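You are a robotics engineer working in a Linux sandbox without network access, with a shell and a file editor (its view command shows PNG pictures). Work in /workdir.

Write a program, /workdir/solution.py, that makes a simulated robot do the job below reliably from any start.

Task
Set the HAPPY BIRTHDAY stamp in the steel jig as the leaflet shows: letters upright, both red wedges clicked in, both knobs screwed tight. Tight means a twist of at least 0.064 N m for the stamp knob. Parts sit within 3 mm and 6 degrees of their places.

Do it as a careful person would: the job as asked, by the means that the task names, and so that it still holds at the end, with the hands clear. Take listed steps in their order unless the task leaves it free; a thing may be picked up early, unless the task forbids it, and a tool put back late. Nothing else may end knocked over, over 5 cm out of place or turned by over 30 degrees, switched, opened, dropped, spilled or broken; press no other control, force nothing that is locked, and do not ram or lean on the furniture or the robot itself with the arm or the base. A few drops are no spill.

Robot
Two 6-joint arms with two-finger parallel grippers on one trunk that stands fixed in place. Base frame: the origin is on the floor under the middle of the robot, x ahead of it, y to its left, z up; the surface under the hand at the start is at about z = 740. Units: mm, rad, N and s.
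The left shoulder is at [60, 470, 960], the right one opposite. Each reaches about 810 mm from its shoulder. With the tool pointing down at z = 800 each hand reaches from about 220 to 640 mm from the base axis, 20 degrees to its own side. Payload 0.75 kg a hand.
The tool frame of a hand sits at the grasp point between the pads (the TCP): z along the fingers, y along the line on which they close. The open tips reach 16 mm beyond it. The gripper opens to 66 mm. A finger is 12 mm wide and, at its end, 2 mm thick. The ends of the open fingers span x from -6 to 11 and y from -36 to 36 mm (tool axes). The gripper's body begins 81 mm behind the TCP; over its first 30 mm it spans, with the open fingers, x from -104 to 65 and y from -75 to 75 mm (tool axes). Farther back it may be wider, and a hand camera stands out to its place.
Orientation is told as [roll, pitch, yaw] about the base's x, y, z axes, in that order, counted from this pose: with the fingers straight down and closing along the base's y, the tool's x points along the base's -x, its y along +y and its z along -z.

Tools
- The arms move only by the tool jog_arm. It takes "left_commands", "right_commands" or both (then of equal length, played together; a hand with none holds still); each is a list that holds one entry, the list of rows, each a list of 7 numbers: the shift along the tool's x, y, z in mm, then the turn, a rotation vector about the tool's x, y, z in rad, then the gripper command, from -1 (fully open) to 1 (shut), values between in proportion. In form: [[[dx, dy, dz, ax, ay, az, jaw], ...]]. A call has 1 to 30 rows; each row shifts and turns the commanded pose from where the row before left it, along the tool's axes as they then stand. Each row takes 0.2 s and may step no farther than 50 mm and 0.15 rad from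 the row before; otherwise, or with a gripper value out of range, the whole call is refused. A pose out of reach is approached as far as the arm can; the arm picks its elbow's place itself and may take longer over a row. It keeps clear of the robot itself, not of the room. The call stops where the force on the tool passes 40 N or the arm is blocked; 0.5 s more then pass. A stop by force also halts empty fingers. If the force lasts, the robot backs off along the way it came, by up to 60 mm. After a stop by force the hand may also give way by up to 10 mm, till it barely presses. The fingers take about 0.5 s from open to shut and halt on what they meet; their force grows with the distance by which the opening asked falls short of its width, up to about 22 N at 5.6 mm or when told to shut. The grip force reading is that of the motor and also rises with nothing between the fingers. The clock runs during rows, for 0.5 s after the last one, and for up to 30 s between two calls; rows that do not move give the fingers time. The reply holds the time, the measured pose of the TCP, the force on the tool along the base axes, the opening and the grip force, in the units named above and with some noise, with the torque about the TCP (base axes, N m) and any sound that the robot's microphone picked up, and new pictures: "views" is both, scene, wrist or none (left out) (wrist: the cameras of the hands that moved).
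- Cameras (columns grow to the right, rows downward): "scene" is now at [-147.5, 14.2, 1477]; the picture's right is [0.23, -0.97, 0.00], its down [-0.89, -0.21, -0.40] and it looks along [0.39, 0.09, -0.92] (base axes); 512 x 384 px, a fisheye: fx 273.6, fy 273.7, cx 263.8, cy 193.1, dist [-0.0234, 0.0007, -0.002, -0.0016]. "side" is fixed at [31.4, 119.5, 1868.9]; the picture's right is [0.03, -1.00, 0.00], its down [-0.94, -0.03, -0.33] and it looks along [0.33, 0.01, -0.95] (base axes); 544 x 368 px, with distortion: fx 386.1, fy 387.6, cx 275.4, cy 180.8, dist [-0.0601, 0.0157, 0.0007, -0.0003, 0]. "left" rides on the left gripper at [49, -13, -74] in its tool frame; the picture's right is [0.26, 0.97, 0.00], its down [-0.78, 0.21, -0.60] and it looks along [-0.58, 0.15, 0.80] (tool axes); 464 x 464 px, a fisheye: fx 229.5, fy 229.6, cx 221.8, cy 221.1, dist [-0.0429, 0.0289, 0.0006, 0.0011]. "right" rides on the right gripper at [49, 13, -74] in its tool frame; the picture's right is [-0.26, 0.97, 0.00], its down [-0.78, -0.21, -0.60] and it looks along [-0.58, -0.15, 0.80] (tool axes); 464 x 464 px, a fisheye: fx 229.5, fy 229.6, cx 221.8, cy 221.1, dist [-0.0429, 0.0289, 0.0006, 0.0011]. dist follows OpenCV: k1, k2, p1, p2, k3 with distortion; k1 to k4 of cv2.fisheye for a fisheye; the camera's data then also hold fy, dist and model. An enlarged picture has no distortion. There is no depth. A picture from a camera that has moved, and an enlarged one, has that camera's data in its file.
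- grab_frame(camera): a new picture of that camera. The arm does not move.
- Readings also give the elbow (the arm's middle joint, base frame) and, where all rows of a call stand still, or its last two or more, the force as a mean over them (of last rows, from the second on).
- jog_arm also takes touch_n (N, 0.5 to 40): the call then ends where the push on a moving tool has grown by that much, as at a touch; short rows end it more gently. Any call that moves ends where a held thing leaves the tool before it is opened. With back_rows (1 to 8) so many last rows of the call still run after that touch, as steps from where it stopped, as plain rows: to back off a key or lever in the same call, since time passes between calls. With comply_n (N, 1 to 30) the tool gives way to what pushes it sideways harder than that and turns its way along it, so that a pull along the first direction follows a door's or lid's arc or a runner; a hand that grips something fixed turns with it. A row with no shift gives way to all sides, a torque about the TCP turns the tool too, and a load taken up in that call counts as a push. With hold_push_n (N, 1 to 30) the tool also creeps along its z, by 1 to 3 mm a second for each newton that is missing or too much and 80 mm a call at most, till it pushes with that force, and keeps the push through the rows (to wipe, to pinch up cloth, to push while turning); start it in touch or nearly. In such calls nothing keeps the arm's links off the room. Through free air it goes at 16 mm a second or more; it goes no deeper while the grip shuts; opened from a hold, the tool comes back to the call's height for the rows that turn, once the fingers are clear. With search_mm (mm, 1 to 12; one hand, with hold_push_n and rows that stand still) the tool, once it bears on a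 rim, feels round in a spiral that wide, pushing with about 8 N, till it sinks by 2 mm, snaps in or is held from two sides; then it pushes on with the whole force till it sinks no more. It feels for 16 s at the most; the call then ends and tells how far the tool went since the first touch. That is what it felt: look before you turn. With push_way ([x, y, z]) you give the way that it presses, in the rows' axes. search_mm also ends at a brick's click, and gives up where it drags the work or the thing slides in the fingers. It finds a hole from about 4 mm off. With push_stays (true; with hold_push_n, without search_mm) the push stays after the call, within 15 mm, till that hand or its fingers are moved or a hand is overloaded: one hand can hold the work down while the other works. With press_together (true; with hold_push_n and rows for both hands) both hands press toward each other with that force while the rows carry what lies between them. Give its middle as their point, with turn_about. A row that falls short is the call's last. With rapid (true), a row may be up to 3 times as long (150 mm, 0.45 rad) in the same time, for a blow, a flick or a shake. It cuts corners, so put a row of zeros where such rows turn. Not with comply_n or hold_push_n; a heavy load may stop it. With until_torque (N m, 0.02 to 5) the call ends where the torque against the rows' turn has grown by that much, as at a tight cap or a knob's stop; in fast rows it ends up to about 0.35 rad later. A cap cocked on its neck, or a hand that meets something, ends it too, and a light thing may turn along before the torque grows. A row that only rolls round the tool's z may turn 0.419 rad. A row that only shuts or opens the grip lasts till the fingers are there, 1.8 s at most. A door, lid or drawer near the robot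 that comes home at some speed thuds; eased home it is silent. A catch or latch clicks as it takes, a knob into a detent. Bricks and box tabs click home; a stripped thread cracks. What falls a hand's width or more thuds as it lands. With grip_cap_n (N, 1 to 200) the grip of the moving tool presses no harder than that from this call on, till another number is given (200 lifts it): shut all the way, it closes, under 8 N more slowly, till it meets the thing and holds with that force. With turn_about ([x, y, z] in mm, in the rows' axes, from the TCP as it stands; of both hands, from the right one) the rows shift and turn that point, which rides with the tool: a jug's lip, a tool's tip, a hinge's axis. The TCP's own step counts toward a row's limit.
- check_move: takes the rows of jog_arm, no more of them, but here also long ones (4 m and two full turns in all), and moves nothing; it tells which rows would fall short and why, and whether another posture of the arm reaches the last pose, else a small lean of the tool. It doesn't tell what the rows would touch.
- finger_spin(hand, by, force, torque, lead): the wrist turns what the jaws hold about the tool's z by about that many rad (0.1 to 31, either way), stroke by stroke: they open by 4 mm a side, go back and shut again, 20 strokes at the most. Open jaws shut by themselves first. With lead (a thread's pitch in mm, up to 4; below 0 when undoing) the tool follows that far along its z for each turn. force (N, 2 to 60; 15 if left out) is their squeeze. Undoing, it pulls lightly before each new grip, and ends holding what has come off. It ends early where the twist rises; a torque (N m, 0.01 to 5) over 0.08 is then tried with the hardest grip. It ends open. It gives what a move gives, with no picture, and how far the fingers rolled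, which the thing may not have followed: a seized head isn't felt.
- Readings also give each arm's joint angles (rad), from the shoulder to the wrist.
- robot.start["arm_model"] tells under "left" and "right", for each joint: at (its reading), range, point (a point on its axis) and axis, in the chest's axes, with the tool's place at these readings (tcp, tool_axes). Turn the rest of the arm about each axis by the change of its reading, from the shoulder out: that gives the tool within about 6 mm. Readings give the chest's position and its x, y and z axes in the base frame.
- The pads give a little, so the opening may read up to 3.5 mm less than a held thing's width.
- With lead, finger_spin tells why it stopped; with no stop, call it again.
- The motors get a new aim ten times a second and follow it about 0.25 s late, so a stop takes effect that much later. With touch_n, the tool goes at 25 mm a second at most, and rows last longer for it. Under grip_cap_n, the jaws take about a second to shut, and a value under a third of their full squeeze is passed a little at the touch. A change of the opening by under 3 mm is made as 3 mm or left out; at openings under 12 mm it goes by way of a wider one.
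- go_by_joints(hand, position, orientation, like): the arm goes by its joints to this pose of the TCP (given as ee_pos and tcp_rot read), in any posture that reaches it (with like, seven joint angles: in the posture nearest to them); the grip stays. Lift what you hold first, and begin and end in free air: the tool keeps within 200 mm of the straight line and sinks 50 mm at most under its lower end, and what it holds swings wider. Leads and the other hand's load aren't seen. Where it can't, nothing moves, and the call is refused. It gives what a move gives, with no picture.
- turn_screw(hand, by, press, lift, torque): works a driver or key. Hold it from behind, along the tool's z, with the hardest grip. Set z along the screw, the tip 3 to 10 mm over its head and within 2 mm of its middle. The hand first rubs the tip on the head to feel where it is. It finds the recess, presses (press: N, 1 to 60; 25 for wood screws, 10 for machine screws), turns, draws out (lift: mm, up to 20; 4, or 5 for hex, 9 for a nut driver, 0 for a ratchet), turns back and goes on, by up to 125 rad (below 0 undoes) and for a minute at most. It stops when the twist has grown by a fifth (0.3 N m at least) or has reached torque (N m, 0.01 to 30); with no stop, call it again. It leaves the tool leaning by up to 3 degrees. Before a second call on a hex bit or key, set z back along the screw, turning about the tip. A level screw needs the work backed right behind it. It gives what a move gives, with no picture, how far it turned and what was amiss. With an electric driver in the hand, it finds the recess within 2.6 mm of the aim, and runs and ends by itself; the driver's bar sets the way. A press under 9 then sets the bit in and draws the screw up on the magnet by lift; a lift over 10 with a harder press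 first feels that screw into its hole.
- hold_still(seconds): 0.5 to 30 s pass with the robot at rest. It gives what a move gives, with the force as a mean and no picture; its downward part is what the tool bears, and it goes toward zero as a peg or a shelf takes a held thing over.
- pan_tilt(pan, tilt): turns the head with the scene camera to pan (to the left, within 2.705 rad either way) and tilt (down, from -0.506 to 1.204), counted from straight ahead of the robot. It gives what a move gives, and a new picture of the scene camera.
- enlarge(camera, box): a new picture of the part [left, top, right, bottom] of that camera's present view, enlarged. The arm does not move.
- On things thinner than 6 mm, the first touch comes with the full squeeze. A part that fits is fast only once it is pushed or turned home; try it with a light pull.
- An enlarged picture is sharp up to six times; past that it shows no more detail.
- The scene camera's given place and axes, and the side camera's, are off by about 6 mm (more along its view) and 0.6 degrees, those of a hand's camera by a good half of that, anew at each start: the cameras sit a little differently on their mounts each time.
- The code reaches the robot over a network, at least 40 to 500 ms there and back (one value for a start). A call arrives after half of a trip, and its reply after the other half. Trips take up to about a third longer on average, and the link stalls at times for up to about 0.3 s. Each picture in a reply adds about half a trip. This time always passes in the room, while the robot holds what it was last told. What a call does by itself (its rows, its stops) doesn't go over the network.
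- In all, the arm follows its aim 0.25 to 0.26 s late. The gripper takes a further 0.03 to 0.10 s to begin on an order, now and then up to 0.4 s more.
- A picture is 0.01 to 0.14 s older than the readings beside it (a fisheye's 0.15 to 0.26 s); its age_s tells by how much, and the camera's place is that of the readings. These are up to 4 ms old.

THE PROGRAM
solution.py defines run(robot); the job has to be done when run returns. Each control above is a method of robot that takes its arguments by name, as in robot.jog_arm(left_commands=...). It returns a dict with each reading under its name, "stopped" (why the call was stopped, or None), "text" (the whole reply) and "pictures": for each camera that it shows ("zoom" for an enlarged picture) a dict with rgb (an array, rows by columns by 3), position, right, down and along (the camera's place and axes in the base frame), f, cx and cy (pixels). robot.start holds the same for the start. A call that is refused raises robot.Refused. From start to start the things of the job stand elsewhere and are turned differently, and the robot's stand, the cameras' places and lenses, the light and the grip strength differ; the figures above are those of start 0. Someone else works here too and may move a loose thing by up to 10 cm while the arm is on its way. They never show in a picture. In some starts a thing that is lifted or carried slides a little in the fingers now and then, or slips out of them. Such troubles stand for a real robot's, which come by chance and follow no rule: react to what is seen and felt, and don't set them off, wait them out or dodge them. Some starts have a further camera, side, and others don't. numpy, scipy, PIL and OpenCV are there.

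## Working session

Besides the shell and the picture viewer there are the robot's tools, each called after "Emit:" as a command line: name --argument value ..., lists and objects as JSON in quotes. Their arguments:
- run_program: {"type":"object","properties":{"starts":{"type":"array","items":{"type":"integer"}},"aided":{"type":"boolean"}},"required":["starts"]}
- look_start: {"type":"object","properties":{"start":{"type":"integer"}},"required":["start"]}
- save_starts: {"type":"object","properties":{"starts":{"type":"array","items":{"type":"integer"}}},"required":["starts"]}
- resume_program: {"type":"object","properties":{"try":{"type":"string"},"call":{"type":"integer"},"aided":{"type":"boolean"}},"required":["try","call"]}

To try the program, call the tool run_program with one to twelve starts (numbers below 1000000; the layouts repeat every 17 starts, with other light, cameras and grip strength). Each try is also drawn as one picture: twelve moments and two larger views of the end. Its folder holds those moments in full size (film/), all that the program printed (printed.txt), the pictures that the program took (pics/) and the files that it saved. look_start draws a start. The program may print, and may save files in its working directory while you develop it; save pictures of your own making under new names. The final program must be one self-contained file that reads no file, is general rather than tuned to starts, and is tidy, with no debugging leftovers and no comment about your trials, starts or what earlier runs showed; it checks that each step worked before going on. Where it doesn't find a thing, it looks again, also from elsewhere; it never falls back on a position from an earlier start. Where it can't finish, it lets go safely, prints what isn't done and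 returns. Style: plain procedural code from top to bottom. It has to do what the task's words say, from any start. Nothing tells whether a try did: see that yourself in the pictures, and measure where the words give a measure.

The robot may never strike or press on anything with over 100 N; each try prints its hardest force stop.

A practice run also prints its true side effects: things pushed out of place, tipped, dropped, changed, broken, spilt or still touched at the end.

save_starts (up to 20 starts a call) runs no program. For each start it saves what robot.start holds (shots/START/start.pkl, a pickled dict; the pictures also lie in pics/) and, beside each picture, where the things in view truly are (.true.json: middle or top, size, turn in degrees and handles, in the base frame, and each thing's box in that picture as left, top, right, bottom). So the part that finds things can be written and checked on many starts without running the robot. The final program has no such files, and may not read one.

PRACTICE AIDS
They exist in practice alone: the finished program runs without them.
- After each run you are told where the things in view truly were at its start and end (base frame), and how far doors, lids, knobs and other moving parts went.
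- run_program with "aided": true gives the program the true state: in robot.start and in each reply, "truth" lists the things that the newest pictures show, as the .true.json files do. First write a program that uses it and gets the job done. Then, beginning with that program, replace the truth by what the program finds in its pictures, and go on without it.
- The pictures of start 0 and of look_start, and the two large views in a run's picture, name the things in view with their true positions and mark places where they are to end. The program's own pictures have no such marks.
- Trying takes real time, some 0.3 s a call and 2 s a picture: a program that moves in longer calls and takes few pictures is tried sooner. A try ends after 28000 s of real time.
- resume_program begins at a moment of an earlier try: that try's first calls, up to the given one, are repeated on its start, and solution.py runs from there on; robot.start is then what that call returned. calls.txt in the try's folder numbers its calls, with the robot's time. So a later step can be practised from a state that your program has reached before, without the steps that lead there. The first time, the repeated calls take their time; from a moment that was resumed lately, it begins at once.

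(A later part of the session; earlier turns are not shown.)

Emit:
run_program --starts '[193,194,195,196,197,198,199,200,201,202,203,204]'

```text
start 193: the program ran to its end; ended at 2523 s after 1103 calls; force stops 0; side effects: none; picture: runs/040_start193/film.png
truly, at the start (base frame, mm): stamp frame middle [574.0, -348.0, 754.0], turned -42.0 degrees; flower stamp middle [267.0, -90.0, 758.0], turned 105.0 degrees; letter h stamp middle [550.0, -139.0, 758.0], turned 7.0 degrees; letter a stamp middle [353.0, 59.0, 758.0], turned -10.0 degrees; letter p stamp middle [624.0, 280.0, 758.0], turned 105.0 degrees; letter p stamp middle [575.0, 215.0, 758.0], turned -54.0 degrees; letter y stamp middle [425.0, 401.0, 758.0], turned 54.0 degrees; flower stamp middle [321.0, -206.0, 758.0], turned -123.0 degrees; letter b stamp middle [404.0, -460.0, 758.0], turned -50.0 degrees; letter i stamp middle [268.0, 200.0, 758.0], turned -103.0 degrees; letter r stamp middle [424.0, 106.0, 758.0], turned 106.0 degrees; letter t stamp middle [519.0, 93.0, 758.0], turned -135.0 degrees; letter h stamp middle [561.0, 26.0, 758.0], turned -134.0 degrees; letter d stamp middle [341.0, 190.0, 758.0], turned 150.0 degrees; letter a stamp middle [376.0, -10.0, 758.0], turned 71.0 degrees; letter y stamp middle [609.0, -27.0, 758.0], turned 80.0 degrees
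truly, at the end (base frame, mm): stamp frame middle [452.0, -33.0, 762.0], turned -90.0 degrees; flower stamp middle [473.0, 26.0, 766.0], turned 89.0 degrees; letter h stamp middle [431.0, -34.0, 766.0], turned -90.0 degrees; letter a stamp middle [473.0, -10.0, 766.0], turned -90.0 degrees; letter p stamp middle [473.0, -42.0, 766.0], turned -90.0 degrees; letter p stamp middle [473.0, -26.0, 766.0], turned -90.0 degrees; letter y stamp middle [473.0, -59.0, 766.0], turned -90.0 degrees; flower stamp middle [473.0, -79.0, 766.0], turned -90.0 degrees; letter b stamp middle [431.0, 30.0, 766.0], turned -90.0 degrees; letter i stamp middle [431.0, 14.0, 766.0], turned -90.0 degrees; letter r stamp middle [431.0, -2.0, 766.0], turned -90.0 degrees; letter t stamp middle [431.0, -18.0, 766.0], turned -90.0 degrees; letter h stamp middle [473.0, 6.0, 766.0], turned -90.0 degrees; letter d stamp middle [431.0, -50.0, 766.0], turned -90.0 degrees; letter a stamp middle [431.0, -66.0, 766.0], turned -90.0 degrees; letter y stamp middle [431.0, -82.0, 766.0], turned -90.0 degrees
The stamp is set: both wedges have clicked in, and the knobs have taken 0.17 and 0.21 N m.

start 194: the program ran to its end; ended at 2948 s after 1254 calls; force stops 0; side effects: none; picture: runs/040_start194/film.png
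truly, at the start (base frame, mm): stamp frame middle [615.0, -313.0, 754.0], turned -80.0 degrees; flower stamp middle [491.0, 278.0, 758.0], turned -102.0 degrees; letter h stamp middle [398.0, -423.0, 758.0], turned 137.0 degrees; letter a stamp middle [416.0, -332.0, 758.0], turned 161.0 degrees; letter p stamp middle [351.0, 17.0, 758.0], turned 141.0 degrees; letter p stamp middle [577.0, 239.0, 758.0], turned -8.0 degrees; letter y stamp middle [590.0, 193.0, 758.0], turned 80.0 degrees; flower stamp middle [513.0, -383.0, 758.0], turned 104.0 degrees; letter b stamp middle [470.0, -338.0, 758.0], turned 110.0 degrees; letter i stamp middle [472.0, 330.0, 758.0], turned 115.0 degrees; letter r stamp middle [463.0, 213.0, 758.0], turned 57.0 degrees; letter t stamp middle [364.0, -74.0, 758.0], turned -88.0 degrees; letter h stamp middle [577.0, 16.0, 758.0], turned -140.0 degrees; letter d stamp middle [641.0, -22.0, 758.0], turned 132.0 degrees; letter a stamp middle [650.0, -85.0, 758.0], turned 7.0 degrees; letter y stamp middle [431.0, 111.0, 758.0], turned 98.0 degrees
truly, at the end (base frame, mm): stamp frame middle [502.0, -33.0, 762.0], turned -90.0 degrees; flower stamp middle [523.0, -78.0, 766.0], turned -90.0 degrees; letter h stamp middle [523.0, 6.0, 766.0], turned -90.0 degrees; letter a stamp middle [523.0, -10.0, 766.0], turned -90.0 degrees; letter p stamp middle [523.0, -26.0, 766.0], turned -90.0 degrees; letter p stamp middle [523.0, -42.0, 766.0], turned -90.0 degrees; letter y stamp middle [481.0, -82.0, 766.0], turned -90.0 degrees; flower stamp middle [523.0, 26.0, 766.0], turned -90.0 degrees; letter b stamp middle [481.0, 30.0, 766.0], turned -90.0 degrees; letter i stamp middle [481.0, 14.0, 766.0], turned -90.0 degrees; letter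 r stamp middle [481.0, -2.0, 766.0], turned -90.0 degrees; letter t stamp middle [481.0, -18.0, 766.0], turned -90.0 degrees; letter h stamp middle [481.0, -34.0, 766.0], turned -90.0 degrees; letter d stamp middle [481.0, -50.0, 766.0], turned -90.0 degrees; letter a stamp middle [481.0, -66.0, 766.0], turned -90.0 degrees; letter y stamp middle [523.0, -58.0, 766.0], turned -90.0 degrees
Trouble in setting * in *HAPPY*: the stamp is not as it was seen.
The stamp is set: both wedges have clicked in, and the knobs have taken 0.09 and 0.21 N m.

start 195: the program ran to its end; ended at 2922 s after 1229 calls; force stops 0; side effects: none; picture: runs/040_start195/film.png
truly, at the start (base frame, mm): stamp frame middle [738.0, -458.0, 754.0], turned -19.0 degrees; flower stamp middle [412.0, 47.0, 758.0], turned -71.0 degrees; letter h stamp middle [424.0, -336.0, 758.0], turned 29.0 degrees; letter a stamp middle [632.0, -257.0, 758.0], turned 14.0 degrees; letter p stamp middle [380.0, 331.0, 758.0], turned 19.0 degrees; letter p stamp middle [625.0, 263.0, 758.0], turned -1.0 degrees; letter y stamp middle [465.0, 157.0, 758.0], turned -93.0 degrees; flower stamp middle [524.0, -206.0, 758.0], turned -26.0 degrees; letter b stamp middle [564.0, 4.0, 758.0], turned 90.0 degrees; letter i stamp middle [280.0, -7.0, 758.0], turned 146.0 degrees; letter r stamp middle [565.0, 80.0, 758.0], turned 179.0 degrees; letter t stamp middle [461.0, 262.0, 758.0], turned -137.0 degrees; letter h stamp middle [630.0, -138.0, 758.0], turned -9.0 degrees; letter d stamp middle [519.0, 125.0, 758.0], turned -30.0 degrees; letter a stamp middle [337.0, -78.0, 758.0], turned 13.0 degrees; letter y stamp middle [279.0, 124.0, 758.0], turned -83.0 degrees
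truly, at the end (base frame, mm): stamp frame middle [452.0, -133.0, 762.0], turned -90.0 degrees; flower stamp middle [473.0, -178.0, 766.0], turned -90.0 degrees; letter h stamp middle [473.0, -94.0, 766.0], turned -90.0 degrees; letter a stamp middle [431.0, -166.0, 766.0], turned -90.0 degrees; letter p stamp middle [473.0, -126.0, 766.0], turned -90.0 degrees; letter p stamp middle [473.0, -142.0, 766.0], turned -90.0 degrees; letter y stamp middle [431.0, -182.0, 766.0], turned -90.0 degrees; flower stamp middle [473.0, -74.0, 766.0], turned 90.0 degrees; letter b stamp middle [431.0, -70.0, 766.0], turned -90.0 degrees; letter i stamp middle [431.0, -86.0, 766.0], turned -90.0 degrees; letter r stamp middle [431.0, -102.0, 766.0], turned -90.0 degrees; letter t stamp middle [431.0, -118.0, 766.0], turned -90.0 degrees; letter h stamp middle [431.0, -134.0, 766.0], turned -90.0 degrees; letter d stamp middle [431.0, -150.0, 766.0], turned -90.0 degrees; letter a stamp middle [473.0, -110.0, 766.0], turned -90.0 degrees; letter y stamp middle [473.0, -158.0, 766.0], turned -90.0 degrees
Trouble in setting P in *HAPPY*: the stamp has shifted too far in the fingers.
Trouble in clicking the wedge in after *HAPPY*: the wedge is not as it was seen.
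Trouble in screwing the left knob tight: the frame is not seen in the jig.
Trouble in screwing the left knob tight: the knob is not seen in its place.
Trouble in screwing the left knob tight: the frame is not seen in the jig.
Trouble in screwing the left knob tight: the frame is not seen in the jig.
The stamp is set: both wedges have clicked in, and the knobs have taken 0.19 and 0.12 N m.

start 196: the program ran to its end; ended at 3025 s after 1389 calls; force stops 0; side effects: none; picture: runs/040_start196/film.png
truly, at the start (base frame, mm): stamp frame middle [630.0, -318.0, 754.0], turned -86.0 degrees; flower stamp middle [653.0, 30.0, 758.0], turned -113.0 degrees; letter h stamp middle [362.0, -306.0, 758.0], turned 66.0 degrees; letter a stamp middle [742.0, -389.0, 758.0], turned -27.0 degrees; letter p stamp middle [412.0, 42.0, 758.0], turned -111.0 degrees; letter p stamp middle [523.0, 417.0, 758.0], turned 38.0 degrees; letter y stamp middle [456.0, 404.0, 758.0], turned -94.0 degrees; flower stamp middle [543.0, -309.0, 758.0], turned 45.0 degrees; letter b stamp middle [590.0, 32.0, 758.0], turned 102.0 degrees; letter i stamp middle [272.0, 342.0, 758.0], turned -104.0 degrees; letter r stamp middle [346.0, 239.0, 758.0], turned 178.0 degrees; letter t stamp middle [545.0, 312.0, 758.0], turned 87.0 degrees; letter h stamp middle [592.0, 206.0, 758.0], turned -155.0 degrees; letter d stamp middle [758.0, 275.0, 758.0], turned 171.0 degrees; letter a stamp middle [393.0, -383.0, 758.0], turned 105.0 degrees; letter y stamp middle [391.0, 92.0, 758.0], turned -59.0 degrees
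truly, at the end (base frame, mm): stamp frame middle [502.0, -33.0, 762.0], turned -90.0 degrees; flower stamp middle [523.0, -78.0, 766.0], turned -90.0 degrees; letter h stamp middle [523.0, 6.0, 766.0], turned -90.0 degrees; letter a stamp middle [481.0, -67.0, 766.0], turned -90.0 degrees; letter p stamp middle [523.0, -26.0, 766.0], turned -90.0 degrees; letter p stamp middle [523.0, -42.0, 766.0], turned -90.0 degrees; letter y stamp middle [481.0, -83.0, 766.0], turned -90.0 degrees; flower stamp middle [523.0, 26.0, 766.0], turned 90.0 degrees; letter b stamp middle [481.0, 30.0, 766.0], turned -90.0 degrees; letter i stamp middle [481.0, 14.0, 766.0], turned -90.0 degrees; letter r stamp middle [481.0, -2.0, 766.0], turned -90.0 degrees; letter t stamp middle [481.0, -19.0, 766.0], turned -90.0 degrees; letter h stamp middle [481.0, -35.0, 766.0], turned -90.0 degrees; letter d stamp middle [481.0, -51.0, 766.0], turned -90.0 degrees; letter y stamp middle [523.0, -58.0, 766.0], turned -90.0 degrees; locking wedge middle [481.0, -98.0, 767.0], turned -90.0 degrees
Trouble in getting the parts within reach: the knob is not as it was seen.
Trouble in clicking the wedge in after BIRTHDAY: the wedge lies the other way round.
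The stamp is set: both wedges have clicked in, and the knobs have taken 0.22 and 0.22 N m.

start 197: the program ran to its end; ended at 2917 s after 1244 calls; force stops 0; side effects: none; picture: runs/040_start197/film.png
truly, at the start (base frame, mm): stamp frame middle [573.0, -237.0, 754.0], turned -90.0 degrees; flower stamp middle [266.0, 183.0, 758.0], turned -179.0 degrees; letter h stamp middle [382.0, -35.0, 758.0], turned 119.0 degrees; letter a stamp middle [546.0, -405.0, 758.0], turned 134.0 degrees; letter p stamp middle [621.0, 151.0, 758.0], turned -122.0 degrees; letter p stamp middle [599.0, 293.0, 758.0], turned -178.0 degrees; letter y stamp middle [374.0, 72.0, 758.0], turned 36.0 degrees; flower stamp middle [523.0, 36.0, 758.0], turned -70.0 degrees; letter b stamp middle [253.0, -274.0, 758.0], turned 177.0 degrees; letter i stamp middle [571.0, 123.0, 758.0], turned 8.0 degrees; letter r stamp middle [556.0, 353.0, 758.0], turned -80.0 degrees; letter t stamp middle [612.0, 349.0, 758.0], turned -16.0 degrees; letter h stamp middle [588.0, -90.0, 758.0], turned 101.0 degrees; letter d stamp middle [329.0, 148.0, 758.0], turned -35.0 degrees; letter a stamp middle [374.0, -403.0, 758.0], turned 19.0 degrees; letter y stamp middle [472.0, -212.0, 758.0], turned 118.0 degrees
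truly, at the end (base frame, mm): stamp frame middle [452.0, -33.0, 762.0], turned -90.0 degrees; flower stamp middle [473.0, 26.0, 766.0], turned -90.0 degrees; letter h stamp middle [473.0, 6.0, 766.0], turned -90.0 degrees; letter a stamp middle [473.0, -10.0, 766.0], turned -90.0 degrees; letter p stamp middle [473.0, -42.0, 766.0], turned -90.0 degrees; letter p stamp middle [473.0, -26.0, 766.0], turned -90.0 degrees; letter y stamp middle [431.0, -82.0, 766.0], turned -90.0 degrees; flower stamp middle [473.0, -78.0, 766.0], turned -90.0 degrees; letter b stamp middle [431.0, 30.0, 766.0], turned -90.0 degrees; letter i stamp middle [431.0, 14.0, 766.0], turned -90.0 degrees; letter r stamp middle [431.0, -2.0, 766.0], turned -90.0 degrees; letter t stamp middle [431.0, -18.0, 766.0], turned -90.0 degrees; letter h stamp middle [431.0, -34.0, 766.0], turned -90.0 degrees; letter d stamp middle [431.0, -50.0, 766.0], turned -90.0 degrees; letter a stamp middle [431.0, -66.0, 766.0], turned -90.0 degrees; letter y stamp middle [473.0, -58.0, 766.0], turned -90.0 degrees
The stamp is set: both wedges have clicked in, and the knobs have taken 0.19 and 0.28 N m.

start 198: the program ran to its end; ended at 3367 s after 1549 calls; force stops 6, the hardest at 40 N; side effects: none; picture: runs/040_start198/film.png
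truly, at the start (base frame, mm): stamp frame middle [688.0, -412.0, 754.0], turned 34.0 degrees; flower stamp middle [605.0, -51.0, 758.0], turned 96.0 degrees; letter h stamp middle [428.0, -342.0, 758.0], turned -165.0 degrees; letter a stamp middle [495.0, -430.0, 758.0], turned 76.0 degrees; letter p stamp middle [578.0, 218.0, 758.0], turned -76.0 degrees; letter p stamp middle [409.0, -114.0, 758.0], turned 36.0 degrees; letter y stamp middle [569.0, -3.0, 758.0], turned 156.0 degrees; flower stamp middle [656.0, -270.0, 758.0], turned 85.0 degrees; letter b stamp middle [421.0, -394.0, 758.0], turned -125.0 degrees; letter i stamp middle [356.0, 6.0, 758.0], turned -23.0 degrees; letter r stamp middle [541.0, 355.0, 758.0], turned 137.0 degrees; letter t stamp middle [347.0, 198.0, 758.0], turned 60.0 degrees; letter h stamp middle [647.0, 109.0, 758.0], turned 127.0 degrees; letter d stamp middle [623.0, -10.0, 758.0], turned -142.0 degrees; letter a stamp middle [621.0, -161.0, 758.0], turned -29.0 degrees; letter y stamp middle [621.0, 280.0, 758.0], turned 39.0 degrees
truly, at the end (base frame, mm): stamp frame middle [502.0, -83.0, 762.0], turned -90.0 degrees; flower stamp middle [523.0, -128.0, 766.0], turned -90.0 degrees; letter h stamp middle [523.0, -44.0, 766.0], turned -90.0 degrees; letter a stamp middle [523.0, -60.0, 766.0], turned -90.0 degrees; letter p stamp middle [523.0, -92.0, 766.0], turned -90.0 degrees; letter p stamp middle [523.0, -76.0, 766.0], turned -90.0 degrees; letter y stamp middle [523.0, -108.0, 766.0], turned -90.0 degrees; flower stamp middle [523.0, -24.0, 766.0], turned 90.0 degrees; letter b stamp middle [481.0, -20.0, 766.0], turned -90.0 degrees; letter i stamp middle [481.0, -36.0, 766.0], turned -90.0 degrees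; letter r stamp middle [481.0, -52.0, 766.0], turned -90.0 degrees; letter t stamp middle [481.0, -68.0, 766.0], turned -90.0 degrees; letter h stamp middle [481.0, -84.0, 766.0], turned -90.0 degrees; letter d stamp middle [481.0, -100.0, 766.0], turned -90.0 degrees; letter a stamp middle [481.0, -116.0, 766.0], turned -90.0 degrees; letter y stamp middle [481.0, -132.0, 766.0], turned -90.0 degrees
Trouble in setting * in *HAPPY*: the right hand does not get where it is sent.
Trouble in setting * in *HAPPY*: the right arm was stopped: stopped in row 3 (right hand): the force on the tool passed its limit at 40 N (the readings are from after the stop); the commanded pose is now the measured one.
Trouble in setting * in *HAPPY*: the right arm was stopped: stopped in row 3 (right hand): the force on the tool passed its limit at 40 N (the readings are from after the stop); the commanded pose is now the measured one.
Trouble in setting * in *HAPPY*: the right arm was stopped: stopped in row 4 (right hand): the force on the tool passed its limit at 40 N (the readings are from after the stop); the commanded pose is now the measured one.
Trouble in setting * in *HAPPY*: the right arm was stopped: stopped in row 4 (right hand): the force on the tool passed its limit at 40 N (the readings are from after the stop); the commanded pose is now the measured one.
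Trouble in setting * in *HAPPY*: the right arm was stopped: stopped in row 3 (right hand): the force on the tool passed its limit at 40 N (the readings are from after the stop); the commanded pose is now the measured one.
Trouble in setting * in *HAPPY*: the right arm was stopped: stopped in row 3 (right hand): the force on the tool passed its limit at 40 N (the readings are from after the stop); the commanded pose is now the measured one.
The stamp is set: both wedges have clicked in, and the knobs have taken 0.17 and 0.20 N m.

start 199: the program ran to its end; ended at 2629 s after 1197 calls; force stops 0; side effects: none; picture: runs/040_start199/film.png
truly, at the start (base frame, mm): stamp frame middle [301.0, -78.0, 754.0], turned 110.0 degrees; flower stamp middle [364.0, 226.0, 758.0], turned -90.0 degrees; letter h stamp middle [552.0, -128.0, 758.0], turned 3.0 degrees; letter a stamp middle [588.0, -98.0, 758.0], turned -101.0 degrees; letter p stamp middle [449.0, 444.0, 758.0], turned 34.0 degrees; letter p stamp middle [546.0, 385.0, 758.0], turned 95.0 degrees; letter y stamp middle [480.0, 104.0, 758.0], turned 94.0 degrees; flower stamp middle [602.0, 11.0, 758.0], turned -176.0 degrees; letter b stamp middle [467.0, -403.0, 758.0], turned -63.0 degrees; letter i stamp middle [527.0, 58.0, 758.0], turned -170.0 degrees; letter r stamp middle [298.0, 78.0, 758.0], turned -14.0 degrees; letter t stamp middle [619.0, 314.0, 758.0], turned 27.0 degrees; letter h stamp middle [663.0, 339.0, 758.0], turned 143.0 degrees; letter d stamp middle [423.0, 321.0, 758.0], turned 24.0 degrees; letter a stamp middle [422.0, -225.0, 758.0], turned -54.0 degrees; letter y stamp middle [571.0, 61.0, 758.0], turned -86.0 degrees
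truly, at the end (base frame, mm): stamp frame middle [452.0, -33.0, 762.0], turned -90.0 degrees; flower stamp middle [473.0, 26.0, 766.0], turned 90.0 degrees; letter h stamp middle [473.0, 6.0, 766.0], turned -90.0 degrees; letter a stamp middle [431.0, -66.0, 766.0], turned -90.0 degrees; letter p stamp middle [473.0, -42.0, 766.0], turned -90.0 degrees; letter p stamp middle [473.0, -26.0, 766.0], turned -90.0 degrees; letter y stamp middle [473.0, -58.0, 766.0], turned -90.0 degrees; flower stamp middle [473.0, -78.0, 766.0], turned -90.0 degrees; letter b stamp middle [431.0, 30.0, 766.0], turned -90.0 degrees; letter i stamp middle [431.0, 14.0, 766.0], turned -90.0 degrees; letter r stamp middle [431.0, -2.0, 766.0], turned -90.0 degrees; letter t stamp middle [431.0, -18.0, 766.0], turned -90.0 degrees; letter h stamp middle [431.0, -34.0, 766.0], turned -90.0 degrees; letter d stamp middle [431.0, -50.0, 766.0], turned -90.0 degrees; letter a stamp middle [473.0, -10.0, 766.0], turned -90.0 degrees; letter y stamp middle [431.0, -82.0, 766.0], turned -91.0 degrees
The stamp is set: both wedges have clicked in, and the knobs have taken 0.22 and 0.28 N m.

start 200: the program ran to its end; ended at 2627 s after 1180 calls; force stops 0; side effects: none; picture: runs/040_start200/film.png
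truly, at the start (base frame, mm): stamp frame middle [557.0, -285.0, 754.0], turned -107.0 degrees; flower stamp middle [326.0, 248.0, 758.0], turned 2.0 degrees; letter h stamp middle [323.0, -220.0, 758.0], turned 120.0 degrees; letter a stamp middle [300.0, -100.0, 758.0], turned -73.0 degrees; letter p stamp middle [404.0, 164.0, 758.0], turned -145.0 degrees; letter p stamp middle [577.0, 409.0, 758.0], turned 92.0 degrees; letter y stamp middle [638.0, 263.0, 758.0], turned 90.0 degrees; flower stamp middle [552.0, 38.0, 758.0], turned -4.0 degrees; letter b stamp middle [377.0, -287.0, 758.0], turned -38.0 degrees; letter i stamp middle [563.0, 212.0, 758.0], turned -113.0 degrees; letter r stamp middle [378.0, 240.0, 758.0], turned 64.0 degrees; letter t stamp middle [589.0, 269.0, 758.0], turned 82.0 degrees; letter h stamp middle [458.0, 317.0, 758.0], turned 32.0 degrees; letter d stamp middle [327.0, 357.0, 758.0], turned 128.0 degrees; letter a stamp middle [400.0, -390.0, 758.0], turned -64.0 degrees; letter y stamp middle [527.0, 150.0, 758.0], turned 177.0 degrees
truly, at the end (base frame, mm): stamp frame middle [452.0, -33.0, 762.0], turned -90.0 degrees; flower stamp middle [473.0, 26.0, 766.0], turned 90.0 degrees; letter h stamp middle [473.0, 6.0, 766.0], turned -90.0 degrees; letter a stamp middle [431.0, -66.0, 766.0], turned -90.0 degrees; letter p stamp middle [473.0, -26.0, 766.0], turned -90.0 degrees; letter p stamp middle [473.0, -42.0, 766.0], turned -90.0 degrees; letter y stamp middle [431.0, -82.0, 766.0], turned -90.0 degrees; flower stamp middle [473.0, -78.0, 766.0], turned -90.0 degrees; letter b stamp middle [431.0, 30.0, 766.0], turned -90.0 degrees; letter i stamp middle [431.0, 14.0, 766.0], turned -90.0 degrees; letter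 r stamp middle [431.0, -2.0, 766.0], turned -90.0 degrees; letter t stamp middle [431.0, -18.0, 766.0], turned -90.0 degrees; letter h stamp middle [431.0, -34.0, 766.0], turned -90.0 degrees; letter d stamp middle [431.0, -50.0, 766.0], turned -90.0 degrees; letter a stamp middle [473.0, -10.0, 766.0], turned -90.0 degrees; letter y stamp middle [473.0, -58.0, 766.0], turned -90.0 degrees
Trouble in setting H in *HAPPY*: the stamp is not seen in its place.
The stamp is set: both wedges have clicked in, and the knobs have taken 0.12 and 0.13 N m.

start 201: the program ran to its end; ended at 2563 s after 1185 calls; force stops 0; side effects: none; picture: runs/040_start201/film.png
truly, at the start (base frame, mm): stamp frame middle [621.0, -349.0, 754.0], turned -163.0 degrees; flower stamp middle [479.0, 308.0, 758.0], turned -39.0 degrees; letter h stamp middle [382.0, -61.0, 758.0], turned 100.0 degrees; letter a stamp middle [423.0, -472.0, 758.0], turned -163.0 degrees; letter p stamp middle [304.0, 218.0, 758.0], turned -104.0 degrees; letter p stamp middle [661.0, 366.0, 758.0], turned 114.0 degrees; letter y stamp middle [385.0, 102.0, 758.0], turned -50.0 degrees; flower stamp middle [324.0, -95.0, 758.0], turned 135.0 degrees; letter b stamp middle [373.0, 0.0, 758.0], turned 134.0 degrees; letter i stamp middle [368.0, 293.0, 758.0], turned -166.0 degrees; letter r stamp middle [353.0, 227.0, 758.0], turned 135.0 degrees; letter t stamp middle [685.0, 261.0, 758.0], turned 179.0 degrees; letter h stamp middle [605.0, 247.0, 758.0], turned 96.0 degrees; letter d stamp middle [575.0, 192.0, 758.0], turned 78.0 degrees; letter a stamp middle [554.0, 29.0, 758.0], turned 118.0 degrees; letter y stamp middle [434.0, 348.0, 758.0], turned -93.0 degrees
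truly, at the end (base frame, mm): stamp frame middle [452.0, -33.0, 762.0], turned -90.0 degrees; flower stamp middle [473.0, -78.0, 766.0], turned -90.0 degrees; letter h stamp middle [473.0, 6.0, 766.0], turned -90.0 degrees; letter a stamp middle [473.0, -10.0, 766.0], turned -90.0 degrees; letter p stamp middle [473.0, -42.0, 766.0], turned -90.0 degrees; letter p stamp middle [473.0, -26.0, 766.0], turned -90.0 degrees; letter y stamp middle [431.0, -82.0, 766.0], turned -90.0 degrees; flower stamp middle [473.0, 26.0, 766.0], turned 90.0 degrees; letter b stamp middle [431.0, 30.0, 766.0], turned -90.0 degrees; letter i stamp middle [431.0, 14.0, 766.0], turned -90.0 degrees; letter r stamp middle [431.0, -2.0, 766.0], turned -90.0 degrees; letter t stamp middle [431.0, -18.0, 766.0], turned -90.0 degrees; letter h stamp middle [431.0, -34.0, 766.0], turned -90.0 degrees; letter d stamp middle [431.0, -50.0, 766.0], turned -90.0 degrees; letter a stamp middle [431.0, -66.0, 766.0], turned -90.0 degrees; letter y stamp middle [473.0, -58.0, 766.0], turned -90.0 degrees
The stamp is set: both wedges have clicked in, and the knobs have taken 0.09 and 0.12 N m.

start 202: the program ran to its end; ended at 2549 s after 1244 calls; force stops 0; side effects: none; picture: runs/040_start202/film.png
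truly, at the start (base frame, mm): stamp frame middle [596.0, -265.0, 754.0], turned -94.0 degrees; flower stamp middle [615.0, 38.0, 758.0], turned -171.0 degrees; letter h stamp middle [473.0, -255.0, 758.0], turned -101.0 degrees; letter a stamp middle [371.0, -66.0, 758.0], turned -31.0 degrees; letter p stamp middle [324.0, 342.0, 758.0], turned -38.0 degrees; letter p stamp middle [369.0, 177.0, 758.0], turned 64.0 degrees; letter y stamp middle [531.0, 414.0, 758.0], turned -92.0 degrees; flower stamp middle [346.0, -150.0, 758.0], turned 104.0 degrees; letter b stamp middle [520.0, 9.0, 758.0], turned 106.0 degrees; letter i stamp middle [335.0, 254.0, 758.0], turned 65.0 degrees; letter r stamp middle [548.0, 351.0, 758.0], turned 94.0 degrees; letter t stamp middle [603.0, -112.0, 758.0], turned -61.0 degrees; letter h stamp middle [379.0, 64.0, 758.0], turned 164.0 degrees; letter d stamp middle [444.0, 329.0, 758.0], turned -7.0 degrees; letter a stamp middle [586.0, -13.0, 758.0], turned -34.0 degrees; letter y stamp middle [490.0, 259.0, 758.0], turned -82.0 degrees
truly, at the end (base frame, mm): stamp frame middle [452.0, -33.0, 762.0], turned -90.0 degrees; flower stamp middle [473.0, -78.0, 766.0], turned -90.0 degrees; letter h stamp middle [473.0, 6.0, 766.0], turned -90.0 degrees; letter a stamp middle [473.0, -10.0, 766.0], turned -90.0 degrees; letter p stamp middle [473.0, -26.0, 766.0], turned -90.0 degrees; letter p stamp middle [473.0, -42.0, 766.0], turned -90.0 degrees; letter y stamp middle [431.0, -82.0, 766.0], turned -90.0 degrees; flower stamp middle [473.0, 26.0, 766.0], turned -90.0 degrees; letter b stamp middle [431.0, 30.0, 766.0], turned -90.0 degrees; letter i stamp middle [431.0, 14.0, 766.0], turned -90.0 degrees; letter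 r stamp middle [431.0, -2.0, 766.0], turned -90.0 degrees; letter t stamp middle [431.0, -18.0, 766.0], turned -90.0 degrees; letter h stamp middle [431.0, -34.0, 766.0], turned -90.0 degrees; letter d stamp middle [431.0, -50.0, 766.0], turned -90.0 degrees; letter a stamp middle [431.0, -66.0, 766.0], turned -90.0 degrees; letter y stamp middle [473.0, -58.0, 766.0], turned -90.0 degrees
Trouble in setting * in *HAPPY*: the stamp is not as it was seen.
The stamp is set: both wedges have clicked in, and the knobs have taken 0.19 and 0.09 N m.

start 203: the program ran to its end; ended at 2880 s after 1256 calls; force stops 0; side effects: none; picture: runs/040_start203/film.png
truly, at the start (base frame, mm): stamp frame middle [712.0, -343.0, 754.0], turned -163.0 degrees; flower stamp middle [586.0, 55.0, 758.0], turned 127.0 degrees; letter h stamp middle [296.0, -411.0, 758.0], turned -103.0 degrees; letter a stamp middle [449.0, -240.0, 758.0], turned 47.0 degrees; letter p stamp middle [511.0, 318.0, 758.0], turned 47.0 degrees; letter p stamp middle [591.0, 145.0, 758.0], turned 16.0 degrees; letter y stamp middle [381.0, 217.0, 758.0], turned -141.0 degrees; flower stamp middle [578.0, -69.0, 758.0], turned -90.0 degrees; letter b stamp middle [420.0, -96.0, 758.0], turned 131.0 degrees; letter i stamp middle [588.0, -9.0, 758.0], turned 107.0 degrees; letter r stamp middle [657.0, 130.0, 758.0], turned -120.0 degrees; letter t stamp middle [562.0, 215.0, 758.0], turned 25.0 degrees; letter h stamp middle [485.0, 113.0, 758.0], turned -118.0 degrees; letter d stamp middle [685.0, 252.0, 758.0], turned -154.0 degrees; letter a stamp middle [457.0, -401.0, 758.0], turned 128.0 degrees; letter y stamp middle [601.0, -137.0, 758.0], turned -69.0 degrees
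truly, at the end (base frame, mm): stamp frame middle [502.0, -83.0, 762.0], turned -90.0 degrees; flower stamp middle [523.0, -128.0, 766.0], turned 90.0 degrees; letter h stamp middle [523.0, -44.0, 766.0], turned -90.0 degrees; letter a stamp middle [481.0, -116.0, 766.0], turned -90.0 degrees; letter p stamp middle [523.0, -76.0, 766.0], turned -90.0 degrees; letter p stamp middle [523.0, -92.0, 766.0], turned -90.0 degrees; letter y stamp middle [523.0, -108.0, 766.0], turned -90.0 degrees; flower stamp middle [523.0, -24.0, 766.0], turned -90.0 degrees; letter b stamp middle [481.0, -20.0, 766.0], turned -90.0 degrees; letter i stamp middle [481.0, -36.0, 766.0], turned -90.0 degrees; letter r stamp middle [481.0, -52.0, 766.0], turned -90.0 degrees; letter t stamp middle [481.0, -68.0, 766.0], turned -90.0 degrees; letter h stamp middle [481.0, -84.0, 766.0], turned -90.0 degrees; letter d stamp middle [481.0, -100.0, 766.0], turned -90.0 degrees; letter a stamp middle [523.0, -60.0, 766.0], turned -90.0 degrees; letter y stamp middle [481.0, -132.0, 766.0], turned -90.0 degrees
Trouble in screwing the right knob tight: the knob is not as it was seen.
The stamp is set: both wedges have clicked in, and the knobs have taken 0.13 and 0.13 N m.

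start 204: the program ran to its end; ended at 2630 s after 1181 calls; force stops 0; side effects: none; picture: runs/040_start204/film.png
truly, at the start (base frame, mm): stamp frame middle [587.0, -183.0, 754.0], turned -84.0 degrees; flower stamp middle [552.0, 87.0, 758.0], turned 15.0 degrees; letter h stamp middle [320.0, -451.0, 758.0], turned -106.0 degrees; letter a stamp middle [310.0, -364.0, 758.0], turned -36.0 degrees; letter p stamp middle [341.0, -79.0, 758.0], turned -2.0 degrees; letter p stamp middle [457.0, 260.0, 758.0], turned -176.0 degrees; letter y stamp middle [511.0, 238.0, 758.0], turned -146.0 degrees; flower stamp middle [476.0, -264.0, 758.0], turned 123.0 degrees; letter b stamp middle [419.0, -237.0, 758.0], turned 132.0 degrees; letter i stamp middle [612.0, 127.0, 758.0], turned 81.0 degrees; letter r stamp middle [651.0, 182.0, 758.0], turned -177.0 degrees; letter t stamp middle [404.0, 212.0, 758.0], turned 139.0 degrees; letter h stamp middle [390.0, 154.0, 758.0], turned -175.0 degrees; letter d stamp middle [642.0, 353.0, 758.0], turned 180.0 degrees; letter a stamp middle [535.0, -1.0, 758.0], turned -170.0 degrees; letter y stamp middle [608.0, 50.0, 758.0], turned 114.0 degrees
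truly, at the end (base frame, mm): stamp frame middle [452.0, -33.0, 762.0], turned -90.0 degrees; flower stamp middle [473.0, -78.0, 766.0], turned -90.0 degrees; letter h stamp middle [473.0, 6.0, 766.0], turned -90.0 degrees; letter a stamp middle [473.0, -10.0, 766.0], turned -90.0 degrees; letter p stamp middle [473.0, -26.0, 766.0], turned -90.0 degrees; letter p stamp middle [473.0, -42.0, 766.0], turned -90.0 degrees; letter y stamp middle [473.0, -58.0, 766.0], turned -90.0 degrees; flower stamp middle [473.0, 26.0, 766.0], turned -90.0 degrees; letter b stamp middle [431.0, 30.0, 766.0], turned -90.0 degrees; letter i stamp middle [431.0, 14.0, 766.0], turned -90.0 degrees; letter r stamp middle [431.0, -2.0, 766.0], turned -90.0 degrees; letter t stamp middle [431.0, -18.0, 766.0], turned -90.0 degrees; letter h stamp middle [431.0, -34.0, 766.0], turned -90.0 degrees; letter d stamp middle [431.0, -50.0, 766.0], turned -90.0 degrees; letter a stamp middle [431.0, -66.0, 766.0], turned -90.0 degrees; letter y stamp middle [431.0, -82.0, 766.0], turned -90.0 degrees
Trouble in clicking the wedge in after *HAPPY*: the right hand does not get where it is sent.
The stamp is set: both wedges have clicked in, and the knobs have taken 0.29 and 0.11 N m.
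```

```bash
cd /workdir && grep -nE "STEP|TROUBLE|PLAN|ASIDE|POSE|MAKE" runs/040_start198/say.txt | sed -n 1,60p | cut -c1-150 | sed 's/np.float64//' | grep -A40 -B6 -m1 TROUBLE | head -44
```

```text
10:[101 296s] STEP 3 set_frame
11:[101 296s] PLAN frame None [ 681. -418.] ('right', 'tilt 10', (21.0), 4.5, False, array([ 432., -532.]), 9.0)
16:[123 350s] PLAN frame None [ 432. -532.] ('right', 'tilt 0', (21.0), 4.5, True, array([498., -87.]), 3.7)
35:[155 408s] STEP 4 set_stamp 21.0 0
36:[155 408s] PLAN stamp * [ 650. -275.] ('right', 'tilt 25', (20.0), 4.5, True, array([ 519., -138.]), 5.0)
37:[155 408s] PLAN stamp * [601. -56.] ('right', 'tilt 40', (24.0), 4.5, False, array([280., -14.]), 7.4)
39:[164 427s] TROUBLE the right hand does not get where it is sent 
41:[177 446s] PLAN stamp * [ 652. -275.] ('right', 'tilt 25', (20.0), 4.5, True, array([ 519., -138.]), 5.4)
42:[177 446s] PLAN stamp * [601. -56.] ('right', 'tilt 40', (24.0), 4.5, False, array([379., -60.]), 7.4)
45:[184 478s] TROUBLE the right arm was stopped: stopped in row 3 (right hand): the force on the tool passed its limit at 40 N (the readings are from 
47:[197 497s] PLAN stamp * [ 652. -275.] ('right', 'tilt 25', (20.0), 4.5, True, array([ 519., -138.]), 6.0)
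48:[197 497s] PLAN stamp * [601. -56.] ('right', 'tilt 40', (24.0), 4.5, False, array([290., -36.]), 7.4)
51:[204 530s] TROUBLE the right arm was stopped: stopped in row 3 (right hand): the force on the tool passed its limit at 40 N (the readings are from 
53:[217 548s] PLAN stamp * [ 652. -275.] ('right', 'tilt 25', (20.0), 4.5, True, array([ 519., -138.]), 5.5)
54:[217 548s] PLAN stamp * [601. -56.] ('right', 'tilt 40', (24.0), 4.5, False, array([298., -28.]), 7.6)
57:[223 580s] TROUBLE the right arm was stopped: stopped in row 4 (right hand): the force on the tool passed its limit at 40 N (the readings are from 
59:[236 598s] PLAN stamp * [ 652. -275.] ('right', 'tilt 25', (20.0), 4.5, True, array([ 519., -138.]), 6.1)
60:[236 598s] PLAN stamp * [601. -56.] ('right', 'tilt 40', (24.0), 4.5, False, array([270., -33.]), 7.9)
63:[242 629s] TROUBLE the right arm was stopped: stopped in row 4 (right hand): the force on the tool passed its limit at 40 N (the readings are from 
65:[255 648s] PLAN stamp * [ 652. -275.] ('right', 'tilt 25', (20.0), 4.5, True, array([ 519., -138.]), 5.7)
66:[255 648s] PLAN stamp * [601. -56.] ('right', 'tilt 40', (24.0), 4.5, False, array([348., -64.]), 7.8)
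69:[263 682s] TROUBLE the right arm was stopped: stopped in row 3 (right hand): the force on the tool passed its limit at 40 N (the readings are from 
71:[276 701s] PLAN stamp * [ 652. -275.] ('right', 'tilt 25', (20.0), 4.5, True, array([ 519., -138.]), 6.5)
72:[276 701s] PLAN stamp * [601. -56.] ('right', 'tilt 40', (24.0), 4.5, False, array([297., -48.]), 8.0)
75:[283 733s] TROUBLE the right arm was stopped: stopped in row 3 (right hand): the force on the tool passed its limit at 40 N (the readings are from 
77:[296 752s] PLAN stamp * [ 652. -275.] ('right', 'tilt 20', (24.0), 4.5, False, array([286., -41.]), 6.4)
78:[296 752s] PLAN stamp * [601. -56.] ('right', 'tilt 40', (24.0), 4.5, False, array([290., -16.]), 7.8)
82:[318 821s] PLAN stamp * [286. -41.] ('right', 'tilt 5', (24.0), 4.5, False, array([293., -37.]), 5.9)
86:[336 854s] PLAN stamp * [293. -37.] ('right', 'tilt 0', (20.0), 4.5, False, array([297., -46.]), 6.4)
90:[353 884s] PLAN stamp * [297. -46.] ('right', 'tilt 0', (20.0), 4.5, False, array([289., -32.]), 5.8)
97:[375 919s] PLAN stamp * [289. -32.] ('right', 'tilt 35', (20.0), 4.5, True, array([ 519., -138.]), 5.9)
111:[402 962s] STEP 5 set_stamp 21.0 1
112:[402 962s] PLAN stamp H [ 421. -345.] ('right', 'tilt 15', (20.0), 4.5, True, array([ 519., -142.]), 4.0)
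113:[402 962s] PLAN stamp H [644. 105.] ('left', 'tilt 35', (20.0), 4.5, False, array([299., -17.]), 7.6)
126:[427 1007s] STEP 6 set_stamp 21.0 2
127:[427 1007s] PLAN stamp A [ 488. -433.] ('right', 'tilt 15', (20.0), 4.5, True, array([ 519., -142.]), 3.4)
128:[427 1007s] PLAN stamp A [ 616. -166.] ('right', 'tilt 20', (16.0), 4.5, False, array([298., -40.]), 6.5)
142:[457 1070s] STEP 7 set_stamp 21.0 3
143:[457 1070s] PLAN stamp P [ 405. -117.] ('right', 'tilt 5', (16.0), 4.5, False, array([281., -36.]), 5.9)
144:[457 1070s] PLAN stamp P [576. 214.] ('left', 'tilt 15', (20.0), 4.5, False, array([289., -31.]), 6.2)
149:[477 1105s] PLAN stamp P [281. -36.] ('right', 'tilt 15', (20.0), 4.5, True, array([ 519., -142.]), 3.6)
164:[502 1148s] STEP 8 set_stamp 21.0 4
165:[502 1148s] PLAN stamp P [576. 214.] ('left', 'tilt 15', (16.0), 4.5, False, array([306., -45.]), 6.1)
170:[526 1202s] PLAN stamp P [306. -45.] ('right', 'tilt 15', (20.0), 4.5, True, array([ 519., -142.]), 3.5)
```

```bash
cd /workdir && ls src dev runs | head -120 && wc src/*.py
```

```text
dev:
base.py
build.sh
calib_data.py
calib_fit.py
ed.py
explore1.py
explore2.py
explore3.py
explore4.py
explore5.py
explore6.py
explore7.py
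fingerfit.pkl
fingers.pkl
glyph.py
heads.py
hook.py
hook2.py
hv.py
lay.py
layouts.pkl
lib.py
m_finger.py
m_frame.py
m_rest.py
m_wedge.py
meas.py
mont.py
pl.sh
plot.py
reach.pkl
res.sh
rig.py
sum.sh
t_b2.py
t_bias.py
t_block.py
t_cal.py
t_cal2.py
t_cal3.py
t_cal4.py
t_cal5.py
t_cal6.py
t_cal7.py
t_cal8.py
t_cal9.py
t_ease.py
t_end.py
t_entry.py
t_fing.py
t_flip.py
t_h117.py
t_hold.py
t_inframe.py
t_j.py
t_jig.py
t_leaf.py
t_leaf2.py
t_leaf3.py
t_leaf4.py
t_log.py
t_misread.py
t_moved.py
t_moves.py
t_pad.py
t_plan.py
t_pose.py
t_reach.py
t_reach2.py
t_reach3.py
t_rows.py
t_settle.py
t_shares.py
t_stiff.py
t_stroke.py
t_survey.py
t_touch.py
t_touch2.py
t_twist.py
t_w151.py
touch.pkl
unused.py
v1.py
v10.py
v11.py
v12.py
v13.py
v2.py
v3.py
v4.py
v5.py
v6.py
v7.py
v8.py
v9.py
views.pkl
views_cal.pkl
x_knob1.py
x_knob2.py
x_knob3.py
x_knob4.py
x_knob5.py

runs:
002_start6
003_start0
004_start0
005_start0
006_start0
007_start0
007_start13
007_start3
008_start17
008_start18
008_start19
008_start20
008_start21
008_start22
008_start23
  149   700  5699 src/p1_geometry.py
  147  1120  7728 src/p2_models.py
  106   769  5701 src/p3_fit.py
   86   636  4369 src/p4_letters.py
  196  1160  9659 src/p5_survey.py
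  140   773  6107 src/p6_arms.py
  113   761  5599 src/p7_clearance.py
  180  1091  9309 src/p8_calibration.py
  141   946  7726 src/p9_plan.py
  266  1398 11038 src/pa_skills.py
  182  1147  8934 src/pb_search.py
  283  1687 13286 src/pc_steps.py
   62   327  2841 src/pz_main.py
 2051 12515 97996 total
```

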